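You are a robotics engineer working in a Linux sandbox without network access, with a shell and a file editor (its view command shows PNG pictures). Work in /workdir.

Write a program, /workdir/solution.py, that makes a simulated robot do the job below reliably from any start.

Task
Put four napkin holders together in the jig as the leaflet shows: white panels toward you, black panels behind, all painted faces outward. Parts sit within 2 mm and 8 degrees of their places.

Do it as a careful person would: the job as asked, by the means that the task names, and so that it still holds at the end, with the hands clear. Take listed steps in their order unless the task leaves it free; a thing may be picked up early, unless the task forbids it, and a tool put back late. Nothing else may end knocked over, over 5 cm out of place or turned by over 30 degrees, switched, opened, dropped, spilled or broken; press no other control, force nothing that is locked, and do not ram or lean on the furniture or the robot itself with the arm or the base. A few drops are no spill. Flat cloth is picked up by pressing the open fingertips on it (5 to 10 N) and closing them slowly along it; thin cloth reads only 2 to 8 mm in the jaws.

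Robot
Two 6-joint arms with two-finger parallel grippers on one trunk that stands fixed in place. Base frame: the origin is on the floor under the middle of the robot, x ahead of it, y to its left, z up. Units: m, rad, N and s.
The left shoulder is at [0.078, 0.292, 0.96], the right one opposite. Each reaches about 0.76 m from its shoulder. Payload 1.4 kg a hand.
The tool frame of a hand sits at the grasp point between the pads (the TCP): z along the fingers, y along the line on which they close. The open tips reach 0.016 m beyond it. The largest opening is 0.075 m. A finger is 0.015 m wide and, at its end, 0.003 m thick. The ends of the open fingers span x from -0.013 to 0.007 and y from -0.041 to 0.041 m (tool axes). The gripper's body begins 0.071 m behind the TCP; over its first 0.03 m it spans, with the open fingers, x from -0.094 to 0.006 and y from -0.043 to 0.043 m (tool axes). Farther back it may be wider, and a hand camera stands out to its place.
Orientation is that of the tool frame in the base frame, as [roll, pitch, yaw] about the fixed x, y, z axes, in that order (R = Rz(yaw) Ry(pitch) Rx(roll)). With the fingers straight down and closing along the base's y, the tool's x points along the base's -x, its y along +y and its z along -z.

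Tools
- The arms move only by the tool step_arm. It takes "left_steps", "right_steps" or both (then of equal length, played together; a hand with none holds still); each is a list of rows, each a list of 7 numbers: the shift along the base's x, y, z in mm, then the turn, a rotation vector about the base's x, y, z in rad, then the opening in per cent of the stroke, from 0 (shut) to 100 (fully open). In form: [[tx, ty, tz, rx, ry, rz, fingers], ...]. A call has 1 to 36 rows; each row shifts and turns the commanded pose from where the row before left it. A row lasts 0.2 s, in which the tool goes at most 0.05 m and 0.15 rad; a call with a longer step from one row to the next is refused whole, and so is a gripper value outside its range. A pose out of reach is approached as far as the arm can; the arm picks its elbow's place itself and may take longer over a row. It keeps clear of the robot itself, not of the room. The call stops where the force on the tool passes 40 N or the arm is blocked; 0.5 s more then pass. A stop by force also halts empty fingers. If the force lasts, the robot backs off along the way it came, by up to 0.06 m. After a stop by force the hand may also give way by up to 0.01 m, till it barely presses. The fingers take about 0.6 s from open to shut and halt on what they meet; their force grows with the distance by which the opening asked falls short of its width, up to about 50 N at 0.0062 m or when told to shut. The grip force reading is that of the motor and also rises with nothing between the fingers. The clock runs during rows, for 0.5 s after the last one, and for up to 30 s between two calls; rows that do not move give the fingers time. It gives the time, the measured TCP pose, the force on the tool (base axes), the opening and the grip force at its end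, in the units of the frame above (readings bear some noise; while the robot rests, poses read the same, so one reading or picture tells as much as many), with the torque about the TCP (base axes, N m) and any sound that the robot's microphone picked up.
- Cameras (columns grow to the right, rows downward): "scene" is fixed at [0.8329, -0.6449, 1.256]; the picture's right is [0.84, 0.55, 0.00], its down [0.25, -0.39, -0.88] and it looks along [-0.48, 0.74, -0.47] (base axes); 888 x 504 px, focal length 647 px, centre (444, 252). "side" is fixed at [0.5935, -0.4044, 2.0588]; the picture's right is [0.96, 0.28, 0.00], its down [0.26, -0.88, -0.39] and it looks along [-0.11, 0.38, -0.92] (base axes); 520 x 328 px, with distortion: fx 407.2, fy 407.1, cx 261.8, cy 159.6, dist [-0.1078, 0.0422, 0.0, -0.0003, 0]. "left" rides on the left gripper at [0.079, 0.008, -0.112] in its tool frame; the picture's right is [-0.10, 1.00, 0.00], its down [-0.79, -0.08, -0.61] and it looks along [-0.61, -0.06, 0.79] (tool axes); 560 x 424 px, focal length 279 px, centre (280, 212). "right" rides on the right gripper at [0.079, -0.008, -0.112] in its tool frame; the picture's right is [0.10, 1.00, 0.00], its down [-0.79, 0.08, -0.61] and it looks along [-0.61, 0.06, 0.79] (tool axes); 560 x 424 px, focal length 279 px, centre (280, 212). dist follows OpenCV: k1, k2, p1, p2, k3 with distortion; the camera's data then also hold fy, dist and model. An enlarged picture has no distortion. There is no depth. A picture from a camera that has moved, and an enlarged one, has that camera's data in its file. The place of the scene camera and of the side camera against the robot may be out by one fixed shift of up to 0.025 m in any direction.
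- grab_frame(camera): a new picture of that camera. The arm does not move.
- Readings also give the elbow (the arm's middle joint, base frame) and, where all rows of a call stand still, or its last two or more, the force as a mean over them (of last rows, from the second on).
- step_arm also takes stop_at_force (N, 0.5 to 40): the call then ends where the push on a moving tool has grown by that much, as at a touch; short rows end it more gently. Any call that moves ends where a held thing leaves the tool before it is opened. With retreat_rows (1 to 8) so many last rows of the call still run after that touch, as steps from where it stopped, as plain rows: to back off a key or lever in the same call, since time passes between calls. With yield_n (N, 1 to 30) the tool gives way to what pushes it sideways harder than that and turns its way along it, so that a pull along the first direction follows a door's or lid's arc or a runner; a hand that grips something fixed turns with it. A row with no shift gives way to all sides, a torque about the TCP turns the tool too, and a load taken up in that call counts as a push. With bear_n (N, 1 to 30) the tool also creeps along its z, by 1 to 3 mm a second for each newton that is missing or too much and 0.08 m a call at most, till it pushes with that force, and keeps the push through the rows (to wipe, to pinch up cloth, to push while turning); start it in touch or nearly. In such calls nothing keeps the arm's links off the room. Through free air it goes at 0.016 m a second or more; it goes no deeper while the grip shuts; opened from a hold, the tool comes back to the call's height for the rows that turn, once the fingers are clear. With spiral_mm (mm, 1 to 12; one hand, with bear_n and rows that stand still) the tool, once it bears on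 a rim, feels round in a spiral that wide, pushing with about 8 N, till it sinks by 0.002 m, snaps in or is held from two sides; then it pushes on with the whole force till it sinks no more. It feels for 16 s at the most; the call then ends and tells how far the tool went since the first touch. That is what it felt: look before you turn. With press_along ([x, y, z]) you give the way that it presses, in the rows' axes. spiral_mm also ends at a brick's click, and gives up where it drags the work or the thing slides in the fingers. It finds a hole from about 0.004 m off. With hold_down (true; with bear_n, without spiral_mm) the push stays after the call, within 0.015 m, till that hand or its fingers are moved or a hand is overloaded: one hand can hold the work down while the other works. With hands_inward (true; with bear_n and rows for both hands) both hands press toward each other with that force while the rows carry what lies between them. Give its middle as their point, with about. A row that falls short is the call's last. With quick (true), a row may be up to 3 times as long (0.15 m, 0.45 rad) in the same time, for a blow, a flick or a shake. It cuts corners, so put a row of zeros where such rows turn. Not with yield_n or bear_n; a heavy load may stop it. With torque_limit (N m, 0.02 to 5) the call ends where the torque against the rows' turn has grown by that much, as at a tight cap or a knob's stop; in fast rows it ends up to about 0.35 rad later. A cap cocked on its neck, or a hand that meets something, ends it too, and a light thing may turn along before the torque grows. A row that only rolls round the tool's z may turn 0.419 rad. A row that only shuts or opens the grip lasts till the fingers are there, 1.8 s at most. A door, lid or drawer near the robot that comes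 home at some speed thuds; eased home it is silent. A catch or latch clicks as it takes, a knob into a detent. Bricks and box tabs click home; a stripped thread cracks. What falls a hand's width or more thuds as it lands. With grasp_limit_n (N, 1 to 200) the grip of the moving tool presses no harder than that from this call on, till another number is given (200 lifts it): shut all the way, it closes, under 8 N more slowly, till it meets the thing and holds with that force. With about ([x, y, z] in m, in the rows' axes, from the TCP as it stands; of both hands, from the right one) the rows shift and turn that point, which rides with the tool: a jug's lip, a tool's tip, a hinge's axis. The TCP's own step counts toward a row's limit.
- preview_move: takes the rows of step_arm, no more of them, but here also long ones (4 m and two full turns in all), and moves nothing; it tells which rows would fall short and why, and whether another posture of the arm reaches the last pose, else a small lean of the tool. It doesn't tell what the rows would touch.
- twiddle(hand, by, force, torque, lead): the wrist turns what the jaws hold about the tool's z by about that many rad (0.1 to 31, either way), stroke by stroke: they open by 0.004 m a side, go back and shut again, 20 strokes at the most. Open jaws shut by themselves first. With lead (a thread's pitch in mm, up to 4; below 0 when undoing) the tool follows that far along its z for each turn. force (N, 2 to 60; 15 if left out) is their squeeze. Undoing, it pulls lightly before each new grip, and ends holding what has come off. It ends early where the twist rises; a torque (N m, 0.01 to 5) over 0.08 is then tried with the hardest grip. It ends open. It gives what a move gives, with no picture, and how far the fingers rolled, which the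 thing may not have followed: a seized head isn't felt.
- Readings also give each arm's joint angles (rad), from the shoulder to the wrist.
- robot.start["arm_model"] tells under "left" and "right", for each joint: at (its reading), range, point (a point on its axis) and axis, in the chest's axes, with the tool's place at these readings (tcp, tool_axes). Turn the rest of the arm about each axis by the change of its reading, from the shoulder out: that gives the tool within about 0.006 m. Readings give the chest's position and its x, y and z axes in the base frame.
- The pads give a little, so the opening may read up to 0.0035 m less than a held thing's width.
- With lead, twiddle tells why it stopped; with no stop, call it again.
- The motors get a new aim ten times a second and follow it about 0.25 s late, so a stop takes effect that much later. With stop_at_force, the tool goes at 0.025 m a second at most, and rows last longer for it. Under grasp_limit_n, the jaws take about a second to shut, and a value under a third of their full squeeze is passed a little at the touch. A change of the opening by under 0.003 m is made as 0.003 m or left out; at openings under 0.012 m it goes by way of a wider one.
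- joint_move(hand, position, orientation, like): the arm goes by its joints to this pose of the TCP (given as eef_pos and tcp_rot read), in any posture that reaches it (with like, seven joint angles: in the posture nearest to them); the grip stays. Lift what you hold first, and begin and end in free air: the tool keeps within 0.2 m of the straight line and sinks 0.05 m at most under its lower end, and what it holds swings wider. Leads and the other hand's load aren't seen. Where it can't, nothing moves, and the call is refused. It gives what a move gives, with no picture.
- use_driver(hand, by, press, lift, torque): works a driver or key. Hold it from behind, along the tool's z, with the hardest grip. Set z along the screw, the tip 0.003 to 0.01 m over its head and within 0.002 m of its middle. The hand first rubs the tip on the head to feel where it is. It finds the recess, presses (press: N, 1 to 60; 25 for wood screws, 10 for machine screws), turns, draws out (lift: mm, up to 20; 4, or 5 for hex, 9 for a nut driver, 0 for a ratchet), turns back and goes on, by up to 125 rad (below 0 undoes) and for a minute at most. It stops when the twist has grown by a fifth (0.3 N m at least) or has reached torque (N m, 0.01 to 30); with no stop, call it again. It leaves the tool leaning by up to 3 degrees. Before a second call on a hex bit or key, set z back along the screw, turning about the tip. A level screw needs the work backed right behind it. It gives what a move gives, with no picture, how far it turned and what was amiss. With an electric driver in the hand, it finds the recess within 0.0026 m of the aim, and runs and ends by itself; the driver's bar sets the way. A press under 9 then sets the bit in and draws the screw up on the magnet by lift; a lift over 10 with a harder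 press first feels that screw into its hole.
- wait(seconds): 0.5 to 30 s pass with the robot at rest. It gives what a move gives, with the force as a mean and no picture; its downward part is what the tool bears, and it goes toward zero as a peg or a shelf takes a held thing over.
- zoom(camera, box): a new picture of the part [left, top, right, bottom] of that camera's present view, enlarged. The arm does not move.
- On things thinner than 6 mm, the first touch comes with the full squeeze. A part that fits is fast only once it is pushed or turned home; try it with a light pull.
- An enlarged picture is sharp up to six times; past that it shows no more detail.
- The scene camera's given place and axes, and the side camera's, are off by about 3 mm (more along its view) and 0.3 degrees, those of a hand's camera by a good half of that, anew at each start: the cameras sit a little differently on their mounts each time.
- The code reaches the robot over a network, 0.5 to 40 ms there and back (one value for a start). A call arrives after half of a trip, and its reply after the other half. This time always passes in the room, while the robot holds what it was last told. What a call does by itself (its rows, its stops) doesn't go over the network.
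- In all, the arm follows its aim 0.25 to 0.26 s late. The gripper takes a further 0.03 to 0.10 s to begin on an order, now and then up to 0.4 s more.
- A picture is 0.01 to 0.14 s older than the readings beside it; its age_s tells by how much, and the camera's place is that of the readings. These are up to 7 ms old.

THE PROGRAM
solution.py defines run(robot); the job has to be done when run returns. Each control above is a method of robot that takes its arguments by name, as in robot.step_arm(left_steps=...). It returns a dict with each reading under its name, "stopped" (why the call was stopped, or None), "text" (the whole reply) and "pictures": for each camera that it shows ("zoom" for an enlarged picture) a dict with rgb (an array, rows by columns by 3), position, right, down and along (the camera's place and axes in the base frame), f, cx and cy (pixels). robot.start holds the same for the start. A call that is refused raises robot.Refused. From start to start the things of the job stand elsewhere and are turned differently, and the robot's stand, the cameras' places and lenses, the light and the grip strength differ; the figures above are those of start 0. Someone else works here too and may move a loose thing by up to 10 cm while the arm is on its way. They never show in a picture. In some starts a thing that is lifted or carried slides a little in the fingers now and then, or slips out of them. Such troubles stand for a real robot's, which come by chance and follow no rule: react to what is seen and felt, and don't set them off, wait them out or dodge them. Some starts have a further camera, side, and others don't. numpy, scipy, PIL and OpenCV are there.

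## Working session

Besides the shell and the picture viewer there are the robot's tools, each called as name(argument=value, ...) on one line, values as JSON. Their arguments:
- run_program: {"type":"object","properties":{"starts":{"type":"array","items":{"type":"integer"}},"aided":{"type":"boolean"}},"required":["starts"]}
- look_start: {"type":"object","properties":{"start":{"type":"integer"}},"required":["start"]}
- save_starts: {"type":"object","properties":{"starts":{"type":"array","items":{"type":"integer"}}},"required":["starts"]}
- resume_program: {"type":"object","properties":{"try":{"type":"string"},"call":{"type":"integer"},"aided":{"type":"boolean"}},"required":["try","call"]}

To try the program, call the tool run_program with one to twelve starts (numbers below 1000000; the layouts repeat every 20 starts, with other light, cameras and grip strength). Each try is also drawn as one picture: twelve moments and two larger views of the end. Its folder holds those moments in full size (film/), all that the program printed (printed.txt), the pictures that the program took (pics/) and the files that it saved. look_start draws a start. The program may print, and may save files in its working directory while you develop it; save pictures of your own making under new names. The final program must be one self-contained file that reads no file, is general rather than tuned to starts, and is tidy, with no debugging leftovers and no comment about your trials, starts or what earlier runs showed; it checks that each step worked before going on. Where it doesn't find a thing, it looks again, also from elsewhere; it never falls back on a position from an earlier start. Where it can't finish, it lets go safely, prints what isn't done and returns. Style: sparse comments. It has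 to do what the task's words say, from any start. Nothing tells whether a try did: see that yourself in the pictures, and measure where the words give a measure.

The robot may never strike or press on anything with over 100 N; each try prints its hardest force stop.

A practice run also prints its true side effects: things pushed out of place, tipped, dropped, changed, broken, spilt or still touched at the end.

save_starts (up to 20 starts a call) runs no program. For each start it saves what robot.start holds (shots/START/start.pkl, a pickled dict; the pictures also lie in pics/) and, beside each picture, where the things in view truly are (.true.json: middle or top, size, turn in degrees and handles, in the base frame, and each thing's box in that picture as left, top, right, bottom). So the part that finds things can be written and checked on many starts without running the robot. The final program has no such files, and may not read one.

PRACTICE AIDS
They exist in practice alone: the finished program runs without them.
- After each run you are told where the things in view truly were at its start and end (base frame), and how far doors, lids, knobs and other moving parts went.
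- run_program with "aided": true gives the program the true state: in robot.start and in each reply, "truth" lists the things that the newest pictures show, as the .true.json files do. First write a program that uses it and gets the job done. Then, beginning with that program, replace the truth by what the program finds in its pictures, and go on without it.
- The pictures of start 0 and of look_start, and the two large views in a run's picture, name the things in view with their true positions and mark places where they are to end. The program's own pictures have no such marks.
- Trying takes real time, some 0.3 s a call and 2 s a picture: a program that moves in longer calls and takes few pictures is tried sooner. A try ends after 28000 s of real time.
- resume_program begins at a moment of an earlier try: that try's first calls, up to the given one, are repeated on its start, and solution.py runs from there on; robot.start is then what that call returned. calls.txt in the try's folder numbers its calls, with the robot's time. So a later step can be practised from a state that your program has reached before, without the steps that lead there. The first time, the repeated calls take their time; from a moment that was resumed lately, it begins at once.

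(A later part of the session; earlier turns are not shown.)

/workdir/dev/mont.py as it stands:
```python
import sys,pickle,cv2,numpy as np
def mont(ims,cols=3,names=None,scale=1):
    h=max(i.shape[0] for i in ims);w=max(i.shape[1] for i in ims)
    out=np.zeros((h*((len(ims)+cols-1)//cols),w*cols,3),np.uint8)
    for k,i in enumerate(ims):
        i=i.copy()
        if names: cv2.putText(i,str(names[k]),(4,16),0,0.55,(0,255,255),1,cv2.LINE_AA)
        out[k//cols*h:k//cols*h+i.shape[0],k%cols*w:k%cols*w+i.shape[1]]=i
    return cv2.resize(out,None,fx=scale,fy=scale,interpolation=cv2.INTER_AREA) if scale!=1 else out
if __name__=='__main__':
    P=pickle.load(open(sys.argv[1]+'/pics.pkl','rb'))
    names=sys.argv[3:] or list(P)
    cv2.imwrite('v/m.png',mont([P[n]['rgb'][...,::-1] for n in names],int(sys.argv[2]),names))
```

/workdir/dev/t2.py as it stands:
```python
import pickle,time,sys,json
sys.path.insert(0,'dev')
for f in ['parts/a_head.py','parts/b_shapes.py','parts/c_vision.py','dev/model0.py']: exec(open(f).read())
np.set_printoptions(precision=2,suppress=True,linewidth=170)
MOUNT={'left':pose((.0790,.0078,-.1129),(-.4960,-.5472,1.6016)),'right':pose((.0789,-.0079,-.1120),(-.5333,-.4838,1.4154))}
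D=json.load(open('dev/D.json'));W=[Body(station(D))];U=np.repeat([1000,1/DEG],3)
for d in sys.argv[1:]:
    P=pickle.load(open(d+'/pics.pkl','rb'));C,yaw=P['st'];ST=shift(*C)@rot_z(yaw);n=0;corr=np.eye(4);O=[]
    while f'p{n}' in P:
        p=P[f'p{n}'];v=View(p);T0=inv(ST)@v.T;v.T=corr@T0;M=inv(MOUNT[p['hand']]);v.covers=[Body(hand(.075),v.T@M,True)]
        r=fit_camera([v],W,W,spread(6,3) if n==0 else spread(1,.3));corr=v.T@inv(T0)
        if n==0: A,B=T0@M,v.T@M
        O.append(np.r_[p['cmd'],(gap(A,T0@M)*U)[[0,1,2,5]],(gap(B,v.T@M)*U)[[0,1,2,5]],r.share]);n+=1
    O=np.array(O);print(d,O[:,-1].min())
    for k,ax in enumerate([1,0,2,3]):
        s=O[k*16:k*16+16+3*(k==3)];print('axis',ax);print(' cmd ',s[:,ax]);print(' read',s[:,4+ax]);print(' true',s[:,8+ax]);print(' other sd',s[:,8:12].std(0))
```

run_program(starts=[6,27], aided=true)

```text
start 6: the program ran to its end; ended at 71 s after 138 calls; force stops 0; side effects: none; picture: runs/007_start6/film.png
truly, at the start (base frame, m): white panel middle [0.257, 0.158, 0.783], turned -45.0 degrees; white panel middle [0.291, 0.192, 0.783], turned -45.0 degrees; white panel middle [0.325, 0.226, 0.783], turned -45.0 degrees; white panel middle [0.358, 0.26, 0.783], turned -45.0 degrees; white base middle [0.277, 0.419, 0.743], turned 151.0 degrees; white base middle [0.238, 0.344, 0.758], turned -47.0 degrees; black panel middle [0.582, -0.168, 0.783], turned -45.0 degrees; black panel middle [0.616, -0.134, 0.783], turned -45.0 degrees; black panel middle [0.649, -0.1, 0.783], turned -45.0 degrees; black panel middle [0.683, -0.066, 0.783], turned -45.0 degrees; white base middle [0.667, -0.25, 0.756], turned 142.0 degrees; white base middle [0.487, -0.169, 0.743], turned -145.0 degrees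; leaflet middle [0.567, 0.269, 0.873], turned -51.0 degrees
truly, at the end (base frame, m): white panel middle [0.257, 0.158, 0.783], turned -45.0 degrees; white panel middle [0.291, 0.192, 0.783], turned -45.0 degrees; white panel middle [0.325, 0.226, 0.783], turned -45.0 degrees; white panel middle [0.358, 0.26, 0.783], turned -45.0 degrees; white base middle [0.277, 0.419, 0.743], turned 151.0 degrees; white base middle [0.238, 0.344, 0.758], turned -47.0 degrees; black panel middle [0.582, -0.168, 0.783], turned -45.0 degrees; black panel middle [0.616, -0.134, 0.783], turned -45.0 degrees; black panel middle [0.649, -0.1, 0.783], turned -45.0 degrees; black panel middle [0.683, -0.066, 0.783], turned -45.0 degrees; white base middle [0.667, -0.25, 0.756], turned 142.0 degrees; white base middle [0.487, -0.169, 0.743], turned -145.0 degrees; leaflet middle [0.567, 0.269, 0.873], turned -51.0 degrees

start 27: the program ran to its end; ended at 78 s after 138 calls; force stops 0; side effects: none; picture: runs/007_start27/film.png
truly, at the start (base frame, m): white panel middle [0.393, -0.07, 0.783], turned -90.0 degrees; white panel middle [0.441, -0.07, 0.783], turned -90.0 degrees; white panel middle [0.489, -0.07, 0.783], turned -90.0 degrees; white panel middle [0.537, -0.07, 0.783], turned -90.0 degrees; white base middle [0.602, 0.063, 0.743], turned -111.0 degrees; white base middle [0.511, 0.075, 0.758], turned -92.0 degrees; black panel middle [0.392, -0.53, 0.783], turned -90.0 degrees; black panel middle [0.44, -0.53, 0.783], turned -90.0 degrees; black panel middle [0.488, -0.53, 0.783], turned -90.0 degrees; black panel middle [0.536, -0.53, 0.783], turned -90.0 degrees; white base middle [0.415, -0.758, 0.751], turned -91.0 degrees;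 white base middle [0.59, -0.693, 0.751], turned -169.0 degrees
truly, at the end (base frame, m): white panel middle [0.393, -0.07, 0.783], turned -90.0 degrees; white panel middle [0.441, -0.07, 0.783], turned -90.0 degrees; white panel middle [0.489, -0.07, 0.783], turned -90.0 degrees; white panel middle [0.537, -0.07, 0.783], turned -90.0 degrees; white base middle [0.602, 0.063, 0.743], turned -111.0 degrees; white base middle [0.511, 0.075, 0.758], turned -92.0 degrees; black panel middle [0.392, -0.53, 0.783], turned -90.0 degrees; black panel middle [0.44, -0.53, 0.783], turned -90.0 degrees; black panel middle [0.488, -0.53, 0.783], turned -90.0 degrees; black panel middle [0.536, -0.53, 0.783], turned -90.0 degrees; white base middle [0.415, -0.758, 0.751], turned -91.0 degrees; white base middle [0.59, -0.693, 0.751], turned -169.0 degrees; leaflet middle [0.746, -0.232, 0.873], turned -101.0 degrees
```

```bash
cd /workdir; python3 dev/t2.py runs/007_start6 runs/007_start27
```

```text
runs/007_start6 0.9671179883945842
axis 1
 cmd  [ 0.5  1.   1.5  2.   2.5  2.   1.5  1.   0.5  0.  -0.5 -1.  -1.5 -1.  -0.5  0. ]
 read [ 0.    1.42  1.42  2.42  2.49  2.5   2.49  1.89  1.27  0.81  0.49 -0.38 -0.38 -0.27 -0.28  1.06]
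 true [0.   1.18 1.3  2.44 2.45 2.5  2.56 2.51 2.44 2.33 2.49 2.09 2.07 1.98 2.   2.23]
 other sd [0.36 0.66 0.61 0.02]
axis 0
 cmd  [ 0.5  1.   1.5  2.   2.5  2.   1.5  1.   0.5  0.  -0.5 -1.  -1.5 -1.  -0.5  0. ]
 read [ 0.89  2.66  2.67  3.11  3.73  3.38  2.34  1.13  1.13  0.82  0.13 -0.95 -0.98 -0.98 -0.97  0.1 ]
 true [ 0.49  1.71  1.72  2.07  2.44  2.2   1.34  0.33  0.35  0.14 -0.18 -1.   -0.98 -0.94 -1.02  0.11]
 other sd [1.18 0.3  1.07 0.01]
axis 2
 cmd  [ 0.5  1.   1.5  2.   2.5  2.   1.5  1.   0.5  0.  -0.5 -1.  -1.5 -1.  -0.5  0. ]
 read [-0.32 -0.31  0.17  1.33  1.33  1.34  1.34  1.03 -0.65 -1.12 -1.12 -0.72 -0.92 -0.93 -0.8  -0.8 ]
 true [-0.64 -0.68 -0.15  0.85  0.85  0.85  0.91  0.7  -1.13 -1.49 -1.43 -0.74 -0.81 -0.87 -0.87 -0.88]
 other sd [0.35 0.09 0.85 0.01]
axis 3
 cmd  [ 0.25  0.5   0.75  1.    1.25  1.    0.75  0.5   0.25  0.   -0.25 -0.5  -0.75 -0.5  -0.25  0.    0.    0.    0.  ]
 read [-0.18  0.21  0.21  0.56  0.56  0.56  0.56  0.17  0.16 -0.17 -0.17 -0.49 -0.81 -0.81 -0.77 -0.4  -0.4  -0.4  -0.4 ]
 true [-0.06  0.29  0.31  0.67  0.67  0.66  0.66  0.39  0.39  0.04  0.04 -0.21 -0.53 -0.54 -0.52 -0.17 -0.18 -0.18 -0.19]
 other sd [0.27 0.38 0.39 0.41]
runs/007_start27 0.9936708860759493
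axis 1
 cmd  [ 0.5  1.   1.5  2.   2.5  2.   1.5  1.   0.5  0.  -0.5 -1.  -1.5 -1.  -0.5  0. ]
 read [ 0.    0.01  0.02  1.94  2.3   2.31  2.32  0.28  0.22 -0.29 -0.81 -1.62 -2.04 -1.85 -0.71 -0.78]
 true [ 0.   -0.    0.07  2.17  2.54  2.54  2.58  0.38  0.39 -0.11 -0.77 -1.37 -1.92 -1.73 -0.5  -0.5 ]
 other sd [0.32 1.44 0.62 0.01]
axis 0
 cmd  [ 0.5  1.   1.5  2.   2.5  2.   1.5  1.   0.5  0.  -0.5 -1.  -1.5 -1.  -0.5  0. ]
 read [ 0.19  0.79  2.73  2.72  2.72  1.76  1.76  1.76  1.27  0.42 -0.04 -0.64 -0.65 -0.64 -0.21  0.8 ]
 true [0.26 0.65 2.54 2.57 2.6  2.54 2.56 2.56 2.51 2.38 1.87 1.15 1.11 1.06 1.16 1.42]
 other sd [0.79 0.55 0.53 0.03]
axis 2
 cmd  [ 0.5  1.   1.5  2.   2.5  2.   1.5  1.   0.5  0.  -0.5 -1.  -1.5 -1.  -0.5  0. ]
 read [ 0.2   0.38  0.48  0.58  0.59  0.59  0.48  0.27 -0.06  0.67  0.37 -1.   -1.04 -0.6  -0.5  -0.5 ]
 true [-0.12 -0.04  0.02  0.14  0.23  0.23  0.06  0.07 -0.2   0.39  0.26 -0.72 -1.18 -0.72 -0.67 -0.64]
 other sd [0.08 0.27 0.45 0.01]
axis 3
 cmd  [ 0.25  0.5   0.75  1.    1.25  1.    0.75  0.5   0.25  0.   -0.25 -0.5  -0.75 -0.5  -0.25  0.    0.    0.    0.  ]
 read [ 0.46  0.46  0.79  1.11  1.4   1.39  1.37  0.99  0.68  0.68  0.39  0.08 -0.38 -0.36  0.04  0.04  0.04  0.04  0.04]
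 true [ 0.36  0.35  0.68  0.98  1.25  1.25  1.25  0.94  0.61  0.61  0.34 -0.08 -0.39 -0.42 -0.08 -0.05 -0.05 -0.04 -0.04]
 other sd [0.12 0.35 0.42 0.54]
```

```bash
cd /workdir; ls; wc -l parts/* dev/*.py; cat parts/a_head.py parts/b_shapes.py
```

```text
dev
parts
pics
runs
shots
solution.py
start0
v
   65 parts/a_head.py
   62 parts/b_shapes.py
  238 parts/c_vision.py
   79 dev/ba.py
   61 dev/ex_base.py
   33 dev/kcal.py
   23 dev/kin0.py
   44 dev/model0.py
   13 dev/mont.py
   15 dev/rect.py
   18 dev/t1.py
   16 dev/t2.py
   44 dev/tips.py
  711 total
"""Assemble four napkin holders in their jig.

Everything is planned in the station frame: origin on the table under the jig's middle,
x along the panels, y away from the robot, z up.
"""
import itertools
import math

import cv2
import numpy as np
from scipy.ndimage import gaussian_filter1d, maximum_filter1d
from scipy.spatial import ConvexHull
from scipy.spatial.transform import Rotation

MM = 0.001
DEG = math.pi / 180
inv = np.linalg.inv
norm = np.linalg.norm


# ---------------------------------------------------------------- poses

def pose(position=(0, 0, 0), turn=(0, 0, 0)):
    T = np.eye(4)
    T[:3, :3] = Rotation.from_rotvec(turn).as_matrix()
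    T[:3, 3] = position
    return T


def shift(x=0.0, y=0.0, z=0.0):
    return pose((x, y, z))


def rot_x(angle):
    return pose(turn=(angle, 0, 0))


def rot_y(angle):
    return pose(turn=(0, angle, 0))


def rot_z(angle):
    return pose(turn=(0, 0, angle))


def carry(T, points):
    return np.asarray(points) @ T[:3, :3].T + T[:3, 3]


def nudged(T, step):
    """T shifted by step[:3] and turned about its own origin by step[3:], in the outer axes."""
    out = pose(T[:3, 3] + step[:3], step[3:])
    out[:3, :3] = out[:3, :3] @ T[:3, :3]
    return out


def gap(A, B):
    """The step that nudges A into B."""
    return np.r_[B[:3, 3] - A[:3, 3], Rotation.from_matrix(B[:3, :3] @ A[:3, :3].T).as_rotvec()]


def spread(shift_mm, turn_deg):
    sigma = np.r_[np.ones(3) * shift_mm * MM, np.ones(3) * turn_deg * DEG]
    return np.diag(sigma ** 2)


# ---------------------------------------------------------------- shapes

GREEN, GREY, CHAR = (92, 142, 102), (112, 112, 117), (24, 20, 16)
WOOD, HOLLOW, RAW, RIM = (226, 186, 108), (192, 152, 86), (165, 125, 62), (52, 37, 27)
WHITE, SLOT, PAPER = (235, 230, 215), (45, 40, 32), (225, 222, 210)
PAINT = {"white": (175, 168, 148), "black": (34, 31, 28)}


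class Solid:
    """A convex solid: corners, face planes with their colours, and edges (corner, corner, face, face)."""

    def __init__(self, corners, normals, offsets, colours, edges=()):
        self.corners, self.normals, self.offsets = corners, normals, offsets
        self.colours, self.edges = np.float32(colours), np.array(edges, int)


class Body:
    def __init__(self, solids, T=None, rides=False):
        self.solids, self.T, self.rides = solids, np.eye(4) if T is None else T, rides


def prism(ring, low, high, top, side, bottom=None, frame=np.eye(4), top_ring=None):
    """A solid over an anticlockwise outline, in millimetres."""
    n = len(ring)
    lower, upper = np.c_[ring, np.full(n, low)], np.c_[top_ring or ring, np.full(n, high)]
    run = np.roll(lower, -1, axis=0) - lower
    outward = np.cross(run, upper - lower)
    outward = outward / norm(outward, axis=1)[:, None]
    normals = np.vstack([outward, [0, 0, -1], [0, 0, 1]]) @ frame[:3, :3].T
    corners = carry(frame, np.vstack([lower, upper]) * MM)
    edges = []
    for i in np.flatnonzero(norm(run, axis=1) > 2.8):
        j = (i + 1) % n
        edges.append((n + i, n + j, i, n + 1))
        if high - low > 0.5:
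            edges.append((i, j, i, n))
            if outward[i] @ outward[i - 1] < 0.5:
                edges.append((i, n + i, i, (i - 1) % n))
    return Solid(corners, normals, (normals @ corners.T).max(1), [side] * n + [bottom or side, top], edges)


def oblong(x0, x1, y0, y1, radii=(0, 0, 0, 0)):
    ring = []
    for k, (x, y) in enumerate([(x1, y1), (x0, y1), (x0, y0), (x1, y0)]):
        r, diagonal = radii[k], (k + 0.5) * math.pi / 2
        cx, cy = x - r * np.sign(math.cos(diagonal)), y - r * np.sign(math.sin(diagonal))
        turns = (k + np.linspace(0, 1, 6 if r else 1)) * math.pi / 2
        ring += [(cx + r * math.cos(a), cy + r * math.sin(a)) for a in turns]
    return ring


def hull(corners_mm):
    corners = np.array(corners_mm, float) * MM
    planes = np.unique(ConvexHull(corners).equations.round(7), axis=0)
    return Solid(corners, planes[:, :3], -planes[:, 3], [CHAR] * len(planes))


def mirrors(ring):
    """An outline and its mirror images in both axes."""
    return [[(sx * x, sy * y) for x, y in ring][::sx * sy] for sx in (1, -1) for sy in (1, -1)]
```

```bash
cd /workdir; cat parts/c_vision.py
```

```text
# ---------------------------------------------------------------- fitting shapes to pictures

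class View:
    """A picture, its lens and the camera's pose."""

    def __init__(self, picture):
        self.rgb = np.ascontiguousarray(picture["rgb"][..., :3], np.float32)
        self.size = np.array(self.rgb.shape[1::-1])
        self.f = picture["f"]
        self.centre = np.array([picture["cx"], picture["cy"]]) - 0.5
        axes = np.array([picture[k] for k in ("right", "down", "along")]).T
        self.stated = pose(picture["position"], Rotation.from_matrix(axes).as_rotvec())
        self.T = self.stated
        self.covers = []

    def project(self, points):
        local = (np.asarray(points) - self.T[:3, 3]) @ self.T[:3, :3]
        depth = local[..., 2]
        return self.centre + self.f * local[..., :2] / np.maximum(depth, 1e-3)[..., None], depth

    def rays(self, pixels):
        flat = (pixels - self.centre) / self.f
        return flat @ self.T[:3, :2].T + self.T[:3, 2]

    def holds(self, pixels, margin=0):
        return np.all((pixels >= margin) & (pixels <= self.size - 1 - margin), axis=-1)

    def sample(self, pixels, blur=0.0):
        image = cv2.GaussianBlur(self.rgb, (0, 0), blur) if blur else self.rgb
        return cv2.remap(image, pixels.astype(np.float32), None, cv2.INTER_LINEAR, borderMode=cv2.BORDER_REPLICATE)

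    def cast(self, pixels, bodies):
        """Depth, colour and index of the body that each pixel meets first."""
        flat = pixels.reshape(-1, 2)
        rays = self.rays(flat)
        depth = np.where(rays[:, 2] < 0, self.T[2, 3] / np.maximum(-rays[:, 2], 1e-9), 1e9)
        colour = np.tile(np.float32(GREEN), (len(flat), 1))
        owner = np.full(len(flat), -1)
        for index, body in enumerate(bodies):
            eye = carry(inv(body.T), self.T[:3, 3])
            for solid in body.solids:
                corners, ahead = self.project(carry(body.T, solid.corners))
                if ahead.max() <= 0:
                    continue
                near = np.arange(len(flat))
                if ahead.min() > 1e-3:
                    low, high = corners.min(0), corners.max(0)
                    if np.any(high < -50) or np.any(low > self.size + 50):
                        continue
                    x, y = flat.T
                    near = np.flatnonzero((x >= low[0]) & (x <= high[0]) & (y >= low[1]) & (y <= high[1]))
                slope = rays[near] @ (body.T[:3, :3] @ solid.normals.T)
                reach = (solid.offsets - solid.normals @ eye) / np.where(slope == 0, 1e-12, slope)
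                entry = np.where(slope < 0, reach, -np.inf)
                first = entry.max(1)
                hit = (first > 0) & (first < depth[near]) & (first <= np.where(slope >= 0, reach, np.inf).min(1))
                depth[near[hit]] = first[hit]
                colour[near[hit]] = solid.colours[entry[hit].argmax(1)]
                owner[near[hit]] = index
        shape = pixels.shape[:-1]
        return depth.reshape(shape), colour.reshape(*shape, 3), owner.reshape(shape)

    def shows(self, points, bodies, slack=1 * MM):
        pixels, depth = self.project(points)
        free = self.cast(pixels, bodies + self.covers)[0] > depth - slack
        return free & self.holds(pixels) & (depth > 0.02)


def outline(view, body, spacing):
    """Points on the edges of a body that face the camera, and the edges' directions."""
    points, tangents = [np.zeros((0, 3))], [np.zeros((0, 3))]
    eye = carry(inv(body.T), view.T[:3, 3])
    for solid in body.solids:
        if not len(solid.edges):
            continue
        facing = solid.normals @ eye > solid.offsets
        edges = solid.edges[facing[solid.edges[:, 2]] | facing[solid.edges[:, 3]]]
        corners = carry(body.T, solid.corners)
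        pixels, depth = view.project(corners)
        for a, b in edges[:, :2]:
            length = min(norm(pixels[a] - pixels[b]), 3000)
            if max(depth[a], depth[b]) > 0.02 and length > 7:
                count = max(1, round(length / spacing))
                share = (np.arange(count) + 0.5) / count
                points.append(corners[a] + share[:, None] * (corners[b] - corners[a]))
                tangents.append(np.tile(corners[b] - corners[a], (count, 1)))
    return np.vstack(points), np.vstack(tangents)


class Edges:
    """Visible edge points of some bodies, with how well the picture matches at each sideways slip."""

    def __init__(self, view, targets, scene, reach, spacing=9):
        self.view = view
        step = max(0.5, reach / 20)
        found = [outline(view, body, spacing) for body in targets]
        points, tangents = (np.vstack(part) for part in zip(*found))
        seen = view.shows(points, scene, 0.4 * MM) & view.holds(view.project(points)[0], 5)
        points, tangents = points[seen], tangents[seen]
        pixels = view.project(points)[0]
        along = view.project(points + 1e-4 * tangents / norm(tangents, axis=1)[:, None])[0] - pixels
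        along /= norm(along, axis=1)[:, None] + 1e-12
        across = along[:, ::-1] * [1, -1]

        window = np.hanning(18)[1:-1]
        line = pixels[:, None] + across[:, None] * (np.arange(-8, 9) * step)[:, None]
        _, colour, owner = view.cast(line, scene + view.covers)
        expected = np.diff(gaussian_filter1d(colour, 1.6, axis=1, mode="nearest"), axis=1)
        power = np.einsum("nkc,k->n", expected ** 2, window)
        keep = (power > 150) & np.all(owner < len(scene), axis=1)
        self.points, self.pixels, self.across = points[keep], pixels[keep], across[keep]

        count = int(np.ceil(reach / step))
        self.step, self.slips = step, np.arange(-count, count + 1) * step
        self.match = self.strength = np.zeros((0, len(self.slips)))
        if not keep.any():
            return
        line = self.pixels[:, None] + self.across[:, None] * (np.arange(-8 - count, 9 + count) * step)[:, None]
        sideways = along[keep][:, None] * 2
        profile = view.sample(np.vstack([line - sideways, line, line + sideways]), 1.2 * step)
        profile = np.diff(profile.reshape(3, *line.shape[:2], 3).mean(0), axis=1)
        frames = np.lib.stride_tricks.sliding_window_view(profile, 16, axis=1)
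        unit = expected[keep] * window[:, None] / np.sqrt(power[keep])[:, None, None]
        self.strength = np.einsum("nsck,nkc->ns", frames, unit)
        energy = np.einsum("nsck,k->ns", frames ** 2, window)
        self.match = self.strength / np.sqrt(energy + 12 + 0.02 * power[keep, None])

    def jacobian(self, pivot):
        """Sideways slip of each point, in pixels, for a nudge about the pivot."""
        view = self.view
        depth = view.project(self.points)[1]
        axial = np.einsum("nk,nk->n", self.across, self.pixels - view.centre)
        pull = (view.f * self.across @ view.T[:3, :2].T - axial[:, None] * view.T[:3, 2]) / depth[:, None]
        return np.hstack([pull, np.cross(self.points - pivot, pull)])

    def peaks(self):
        """The best slip of each point and its weight."""
        middle = self.strength[:, 1:-1]
        summit = (middle >= self.strength[:, :-2]) & (middle > self.strength[:, 2:])
        merit = np.where(summit, self.match[:, 1:-1] - 0.2 * (self.slips[1:-1] / self.slips[-1]) ** 2, -1)
        best = merit.argmax(1) + 1
        rows = np.arange(len(best))
        low, top, high = (self.strength[rows, best + k] for k in (-1, 0, 1))
        fine = np.clip(0.5 * (high - low) / np.maximum(2 * top - low - high, 1e-9), -0.5, 0.5)
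        weight = np.clip((self.match[rows, best] - 0.4) / 0.4, 0, 1) * summit[rows, best - 1]
        return self.slips[best] + fine * self.step, weight


def vote(sets, pivot, prior):
    """The nudge within the prior that most edge points agree on."""
    root = np.linalg.cholesky(prior)
    J = np.vstack([e.jacobian(pivot) / e.step for e in sets]) @ root
    table = np.vstack([np.clip(e.match, 0, None) ** 2 for e in sets])
    middle = table.shape[1] // 2
    table = np.pad(table, ((0, 0), (1, 1)))
    pick = np.linspace(0, len(J) - 1, min(len(J), 400)).astype(int)
    J, table = J[pick], table[pick]
    _, gains, axes = np.linalg.svd(J / math.sqrt(len(J)), full_matrices=False)

    def score(tries, width):
        wide = gaussian_filter1d(maximum_filter1d(table, width, axis=1), width / 3, axis=1)
        slots = np.clip(np.rint(tries @ J.T).astype(int) + middle + 1, 0, table.shape[1] - 1)
        return wide[np.arange(len(J)), slots].mean(1) - 0.002 * (tries ** 2).sum(1)

    ticks = [np.linspace(-3, 3, 2 * int(min(8, g * 1.2)) + 1) if g > 0.9 else [0] for g in gains[:3]]
    tries = np.array(list(itertools.product(*ticks))) @ axes[:3]
    tries = tries[np.argsort(-score(tries, 5))[:30]]
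    random = np.random.default_rng(0)
    for width in (5, 5, 3, 3, 3, 1, 1, 1):
        jitter = random.normal(size=(600, 6)) * np.minimum(0.7, 0.25 * (width + 0.5) / gains) @ axes
        tries = np.vstack([tries, np.repeat(tries, 20, axis=0)[:600] + jitter[:20 * len(tries)]])
        tries = tries[np.argsort(-score(tries, width))[:30]]
    return root @ tries[0]


class Fit:
    """Outcome of a fit: the share and number of edge points that agree, and what they pin down."""

    def __init__(self, share=0.0, count=0, information=np.zeros((6, 6)), pull=np.zeros(6)):
        self.share, self.count, self.information, self.pull = share, count, information, pull


def fit(views, targets, scene, get, put, prior, spacing=9):
    """Align the targets' edges with the pictures by changing the one pose that get and put handle."""
    start = get()
    sets = [Edges(view, targets, scene, 2, 2 * spacing) for view in views]
    J = np.vstack([e.jacobian(start[:3, 3]) for e in sets])
    if len(J) < 6:
        return Fit()
    doubt = np.percentile(np.sqrt(np.einsum("ni,ij,nj->n", J, prior, J)), 80)
    if doubt > 1.5:
        sets = [Edges(view, targets, scene, np.clip(3 * doubt, 8, 70), 1.3 * spacing) for view in views]
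        if sum(len(e.points) for e in sets) < 6:
            return Fit()
        put(nudged(start, vote(sets, start[:3, 3], prior)))
    stiffness = inv(prior)
    result = Fit()
    for reach in (8, 5, 3) if doubt > 6 else (5, 3):
        now = get()
        sets = [Edges(view, targets, scene, reach, spacing) for view in views]
        J = np.vstack([e.jacobian(now[:3, 3]) for e in sets])
        if len(J) < 6:
            return Fit()
        slip, merit = (np.concatenate(part) for part in zip(*(e.peaks() for e in sets)))
        step = np.zeros(6)
        for width in np.geomspace(reach / 2, 0.5, 8):
            weight = merit / (1 + ((slip - J @ step) / width) ** 2) ** 2
            weight /= 0.5 ** 2 + weight.sum() * 0.06 ** 2
            information, pull = J.T @ (J * weight[:, None]), J.T @ (weight * slip)
            step = np.linalg.solve(information + stiffness, pull - stiffness @ gap(start, now))
        put(nudged(now, step))
        good = (abs(slip - J @ step) < 1.0) & (merit > 0.3)
        result = Fit(good.mean(), good.sum(), information, pull + information @ gap(start, now))
    return result


def fit_body(views, body, scene, prior):
    scene = scene if body in scene else scene + [body]
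    return fit(views, [body], scene, lambda: body.T, lambda T: setattr(body, "T", T), prior, 6)


def fit_camera(views, targets, scene, prior):
    """Correct the pose that these views share. The prior is about the camera's own place."""
    start = views[0].T
    covers = [(cover, inv(start) @ cover.T) for cover in views[0].covers if cover.rides]

    def put(ghost):
        for view in views:
            view.T = start @ inv(ghost) @ start
        for cover, mount in covers:
            cover.T = views[0].T @ mount

    # Moving the camera one way is moving the world the other.
    result = fit(views, targets, scene, lambda: start @ inv(views[0].T) @ start, put, prior)
    result.pull = -result.pull
    return result
```

```bash
cd /workdir; cat dev/ex_base.py dev/model0.py dev/D.json dev/tips.py
```

```text
import numpy as np, pickle, math
from scipy.spatial.transform import Rotation as Rot
np.set_printoptions(precision=4,suppress=True,linewidth=150)
DOWN=np.diag([-1.,1,-1])
def rx(a): return Rot.from_rotvec([a,0,0]).as_matrix()
def ry(a): return Rot.from_rotvec([0,a,0]).as_matrix()
def rz(a): return Rot.from_rotvec([0,0,a]).as_matrix()
def ik(hand,p,R):
    s=1 if hand=='left' else -1
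    w=p-0.1662*R[:,2]-0.044*R[:,0]-np.array([0.06,0.3*s,0.96])
    az=math.atan2(w[1],w[0])
    a,b,r=Rot.from_matrix(rz(-az)@R@DOWN).as_euler('YXZ')
    x=math.hypot(w[0],w[1])-0.02+0.074*math.sin(a); z=w[2]+0.074*math.cos(a)
    d=math.hypot(x,z); c=(d*d-0.264**2-0.25224**2)/(2*0.264*0.25224)
    e=math.acos(max(-1,min(1,c)))
    q1=math.atan2(x,z)-math.atan2(0.25224*math.sin(e),0.264+0.25224*math.cos(e))
    q3=e+0.2402; q4=a+math.pi-q1-q3
    return np.array([az,q1,q3,q4,b,r]),0.51624-d
def fk(hand,q):
    s=1 if hand=='left' else -1
    az,q1,q3,q4,b,r=q;a=q1+q3+q4-math.pi;f=q1+q3-0.2402
    x=0.02+0.264*math.sin(q1)+0.25224*math.sin(f)-0.074*math.sin(a);z=0.264*math.cos(q1)+0.25224*math.cos(f)-0.074*math.cos(a)
    R=rz(az)@ry(a)@rx(b)@rz(r)@DOWN
    return np.array([0.06+x*math.cos(az),0.3*s+x*math.sin(az),0.96+z])+0.1662*R[:,2]+0.044*R[:,0],R
class Arm:
    def __init__(s,robot,hand):
        s.robot=robot;s.hand=hand;s.r=robot.start;s.g=100;s.p,s.R=s.pose()
    def rows(s,rows,**kw):
        for i in range(0,len(rows),36):
            s.r=s.robot.step_arm(**{s.hand+'_steps':[[float(x) for x in r] for r in rows[i:i+36]]},**kw)
        return s.r
    def go(s,p=None,R=None,g=None,v=0.03,w=0.12,fix=1,**kw):
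        p=s.p if p is None else np.array(p,float);R=s.R if R is None else R
        if g is not None:s.g=g
        s.p=p;s.R=R
        for it in range(1+fix):
            p0,R0=s.pose();q0,_=ik(s.hand,p0,R0);q1,m=ik(s.hand,p,R)
            if m<0.002 or abs(q1[3])>1.536 or abs(q1[5])>2.06: print('UNREACHABLE',q1,m)
            n=int(max(1,np.ceil(np.linalg.norm(p-p0)/v),np.ceil(np.abs(q1-q0).sum()/w/1.2)))
            P=[fk(s.hand,q0+(q1-q0)*t) for t in np.linspace(0,1,n+1)]
            s.rows([[*((b[0]-a[0])*1000),*Rot.from_matrix(b[1]@a[1].T).as_rotvec(),s.g] for a,b in zip(P,P[1:])],**kw)
        return s.r
    def pose(s):
        return np.array(s.r[s.hand+'_eef_pos']),Rot.from_euler('xyz',s.r[s.hand+'_tcp_rot']).as_matrix()
    def say(s,tag=''):
        p,R=s.pose();h=s.hand
        print(tag,s.r['time_s'],'err',(p-s.p)*1000,np.degrees(Rot.from_matrix(R@s.R.T).as_rotvec()).round(1),'F',s.r[h+'_ft_force'],'open',s.r[h+'_opening'],s.r[h+'_grasp_force'],s.r['stopped'])
PICS={}
def snap(robot,name,cam,box=None,A=None):
    r=robot.grab_frame(camera=cam) if box is None else robot.zoom(camera=cam,box=[float(x) for x in box])
    PICS[name]=list(r['pictures'].values())[0]
    if A: PICS[name]['tool']=A.pose();PICS[name]['open']=A.r[A.hand+'_opening'];PICS[name]['q']=A.r[A.hand+'_joint angles']
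    return PICS[name]
def save(): pickle.dump(PICS,open('pics.pkl','wb'))
def tiles(robot,name,cam,boxes,A=None):
    for i,b in enumerate(boxes): snap(robot,f'{name}{i}',cam,b,A)
def at(robot,name,cam,p,r,A=None):
    P=robot.start['pictures'][cam] if cam in('scene','side') else robot.grab_frame(camera=cam)['pictures'][cam]
    d=np.array(p)-P['position'];z=d@P['along'];x=P['cx']+P['f']*d@P['right']/z;y=P['cy']+P['f']*d@P['down']/z;k=r*P['f']/z
    h,w=P['rgb'].shape[:2]
    return snap(robot,name,cam,[max(0,x-k*1.3),max(0,y-k),min(w,x+k*1.3),min(h,y+k)],A)
D0=dict(JX=135,JY=93,JR=7,JF=12,JT=16,PX=64,PY=46,PL=50.5,PW=25.5,CH=17,RX=230,RL=62,RW=90,RT=16,RR=5,SL=51,SW=2,TX=370,TL=48,TW=90,TF=3,RA=34,RB=39,TT=15,TW2=90,
  BL=50,BW=25,BT=5.5,SX=28,SY=20,SXL=9.3,SYW=1.8,PH=68.5,PT=1.5,PZ=11.5,TAB=9,TABH=5.5,PLN=50)
def station(D):
    g=type('g',(),D)
    S=[prism(oblong(-g.JX,g.JX,-g.JY,g.JY,[g.JR]*4),0,g.JF,HOLLOW,CHAR)]
    rings=[oblong(-g.PX+g.PL,g.PX-g.PL,-g.JY,g.JY),oblong(-g.PX+g.CH,g.PX-g.CH,-g.PY+g.PW,g.PY-g.PW)]
    rings+=mirrors(oblong(-g.PX+g.CH,g.PX-g.CH,g.PY+g.PW,g.JY))[:2]
    rings+=mirrors(oblong(g.PX+g.CH,g.JX,g.PY+g.PW,g.JY,(g.JR,0,0,0)))
    rings+=mirrors(oblong(g.PX+g.CH,g.JX,-g.PY+g.PW,g.PY-g.PW))[::2]
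    rings+=mirrors(oblong(g.PX+g.PL,g.JX,-g.PY-g.PW,g.PY+g.PW))[::2]
    S+=[prism(r,g.JF,g.JT,WOOD,CHAR) for r in rings]
    S+=[prism(r,0,g.RT,GREY,CHAR) for r in mirrors(oblong(g.RX-g.RL,g.RX+g.RL,-g.RW,g.RW,[g.RR]*4))[::2]]
    for y in (24,72): S+=[prism(r,g.RT,g.RT+.02,SLOT,SLOT) for r in mirrors(oblong(g.RX-g.SL,g.RX+g.SL,y-g.SW,y+g.SW))]
    S+=[prism(r,0,g.TF,GREY,CHAR) for r in mirrors(oblong(g.TX-g.TL,g.TX+g.TL,-g.TW,g.TW,[3]*4))[::2]]
    for a,b in((g.RA,g.RB),(-g.RB,-g.RA)): S+=[prism(r,g.TF,g.TT,GREY,CHAR) for r in mirrors(oblong(g.TX+a,g.TX+b,-g.TW2,g.TW2))[::2]]
    return S
def base(D):
    g=type('g',(),D)
    return [prism(oblong(-g.BL,g.BL,-g.BW,g.BW),-g.BT,0,WHITE,CHAR,RAW)]+[prism(r,0,.02,SLOT,SLOT) for r in mirrors(oblong(g.SX-g.SXL,g.SX+g.SXL,g.SY-g.SYW,g.SY+g.SYW))]
def panel(D,c):
    g=type('g',(),D);F=rot_x(np.pi/2)
    return [prism(oblong(-g.PLN,g.PLN,0,g.PH,(8,8,0,0)),-g.PT,g.PT,PAINT[c],RIM,RAW,F)]+[prism(oblong(x-g.TAB,x+g.TAB,-g.TABH,0),-g.PT,g.PT,RAW,RIM,RAW,F) for x in(-g.SX,g.SX)]
def hand(opening,grow=3):
    S=[]
    for s in(1,-1):
        a=opening*500
        pts=[(x,s*(a+y),z) for x,ys,z in[(5,(0,3),16),(-7,(0,3),16),(6,(0,11),-8),(-28,(0,11),-8),(7,(0,34),-42),(-48,(0,34),-30)] for y in ys]
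        pts2=[(x,s*(a+y),z) for x,z in[(7,-40),(-48,-28),(-93,-44),(-93,-62),(7,-62)] for y in(0,35)]
        S+=[hull([np.add(p,d) for p in P for d in np.vstack([np.eye(3),-np.eye(3)])*grow]) for P in(pts,pts2)]
    S.append(hull([(x,y,z) for x in(-97,10) for y in(-48,48) for z in(-52,-100)]))
    return S
def draw(view,targets,scene,scale=1):
    im=np.clip(view.rgb[...,::-1],0,255).astype(np.uint8).copy()
    if scale!=1: im=cv2.resize(im,None,fx=scale,fy=scale,interpolation=cv2.INTER_CUBIC)
    e=Edges(view,targets,scene,3,7)
    if len(e.points):
        s,w=e.peaks()
        for p,a,b in zip(e.pixels,s,w):
            cv2.circle(im,tuple(np.rint(((p+.5)*scale-.5)*16).astype(int)),16,(255,255,0) if b>.3 and abs(a)<1 else (0,0,255),-1,cv2.LINE_AA,4)
    if view.covers:
        g=np.stack(np.meshgrid(np.arange(0,view.size[0],2.),np.arange(0,view.size[1],2.)),-1)
        m=(view.cast(g,view.covers)[2]>=0).astype(np.uint8)
        for c in cv2.findContours(m,cv2.RETR_LIST,cv2.CHAIN_APPROX_SIMPLE)[0]: cv2.polylines(im,[(c*2*scale).astype(np.int32)],True,(255,0,255),1)
    return im
{"JX": 135.15531805223162, "JY": 95.05301460549876, "JR": 7.0, "JF": 12.281722913337491, "JT": 16.0, "PX": 64.00792550649423, "PY": 46.00313004462906, "PL": 50.49327922624632, "PW": 25.512935498116462, "CH": 16.895376857604493, "RX": 230.0, "RL": 62.481609263046884, "RW": 90.04613139616158, "RT": 18.871346397635214, "RR": 5.0, "SL": 51.11018529917734, "SW": 1.5526707289671076, "TX": 374.9309545744174, "TL": 44.985110573599606, "TW": 85.07365392754983, "TF": 3.004628745007209, "RA": 36.97625326106014, "RB": 43.023940364795564, "TT": 14.822074382529568, "TW2": 82.98077393626488, "BL": 50.0, "BW": 25.0, "BT": 5.5, "SX": 28.0, "SY": 20.0, "SXL": 9.3, "SYW": 1.8, "PH": 68.76764375206358, "PT": 1.446786014615804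, "PZ": 11.5, "TAB": 9.0, "TABH": 5.5, "PLN": 50.013918262981974, "PY0": -0.024188171160284877, "PX0": 0.0}import pickle,time,sys,json
sys.path.insert(0,'dev')
for f in ['parts/a_head.py','parts/b_shapes.py','parts/c_vision.py','dev/model0.py']: exec(open(f).read())
from mont import mont
np.set_printoptions(precision=2,suppress=True,linewidth=150)
MOUNT={'left':pose((.0790,.0078,-.1129),(-.4960,-.5472,1.6016)),'right':pose((.0789,-.0079,-.1120),(-.5333,-.4838,1.4154))}
pics=[]
for s in range(20):
    S=pickle.load(open(f'shots/{s}/start.pkl','rb'))
    for h in('left','right'): pics.append((h,S['pictures'][h],(s,h)))
for s in(6,12,27):
    P=pickle.load(open(f'runs/006_start{s}/pics.pkl','rb'))
    for h in('left','right'): pics.append((h,P[h+'_tips'],(s,h)))
P=pickle.load(open('runs/005_start7/pics.pkl','rb'));pics.append(('right',P['gz100'],(7,'right')))
DARK=(50,48,45)
def tips(x,o=37.5):
    x1,x0,yo,yob,x0b,yib=x
    a=mirrors(oblong(x0b,6,o+yib,o+yob))[:2];b=mirrors(oblong(x0,x1,o,o+yo))[:2]
    S=[prism(r,-4,16,DARK,DARK,top_ring=t) for r,t in zip(a,b)]
    for s in S: s.edges=s.edges[s.edges[:,3]!=4]
    return S
x=np.array([5.3,-7,3,10,-24,0.3])
V=[]
for h,p,k in pics:
    v=View(p);v.T=shift(0,0,1)@rot_x(np.pi)@MOUNT[h];V.append((v,Body(tips(x),shift(0,0,1)@rot_x(np.pi))))
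T0=shift(0,0,1)@rot_x(np.pi)
for it in range(7):
    H=np.diag(1/np.array([1,1,1,2,1,1.])**2)*3;b=np.zeros(6);out=[]
    for v,B in V:
        B.solids=tips(x);B.T=T0
        r=fit_body([v],B,[],spread(1.8,.05));out.append(np.r_[gap(T0,B.T)[:3]*1000,r.share,r.count])
        if r.share<.6: continue
        e=Edges(v,[B],[B],3,4);sl,m=e.peaks();J=e.jacobian(B.T[:3,3])[:,:3]
        c=lambda x:np.vstack([carry(B.T,s.corners) for s in tips(x)])
        c0=c(x);dC=np.stack([(c(x+.01*np.eye(6)[k])-c0)/.01 for k in range(6)],-1)
        E=np.vstack([s.edges[:,:2]+8*i for i,s in enumerate(B.solids)]);A=c0[E[:,0]];D=c0[E[:,1]]-A
        t=np.clip(np.einsum('nek,ek->ne',e.points[:,None]-A,D)/(D**2).sum(1),0,1);k=norm(e.points[:,None]-A-t[...,None]*D,axis=2).argmin(1);t=t[np.arange(len(k)),k]
        Jx=np.einsum('nk,nkp->np',J,dC[E[k,0]]*(1-t)[:,None,None]+dC[E[k,1]]*t[:,None,None]);JJ=np.hstack([J,Jx]);w=m/(1+sl**2)
        F=JJ.T@(JJ*w[:,None]);f=JJ.T@(w*sl);f[:3]-=gap(T0,B.T)[:3]/.0018**2;Fi=inv(F[:3,:3]+np.eye(3)/.0018**2)
        H+=F[3:,3:]-F[3:,:3]@Fi@F[:3,3:];b+=f[3:]-F[3:,:3]@Fi@f[:3]
    x=x+np.linalg.solve(H,b);out=np.array(out);print(x,out[out[:,3]>.6].mean(0),out[out[:,3]>.6].std(0))
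for (h,p,k),o in zip(pics,out):
    if k[0] in(6,12,7,27): print(k,o)
cv2.imwrite('v/m.png',mont([draw(v,[B],[B]) for v,B in V[-3:]]))
```

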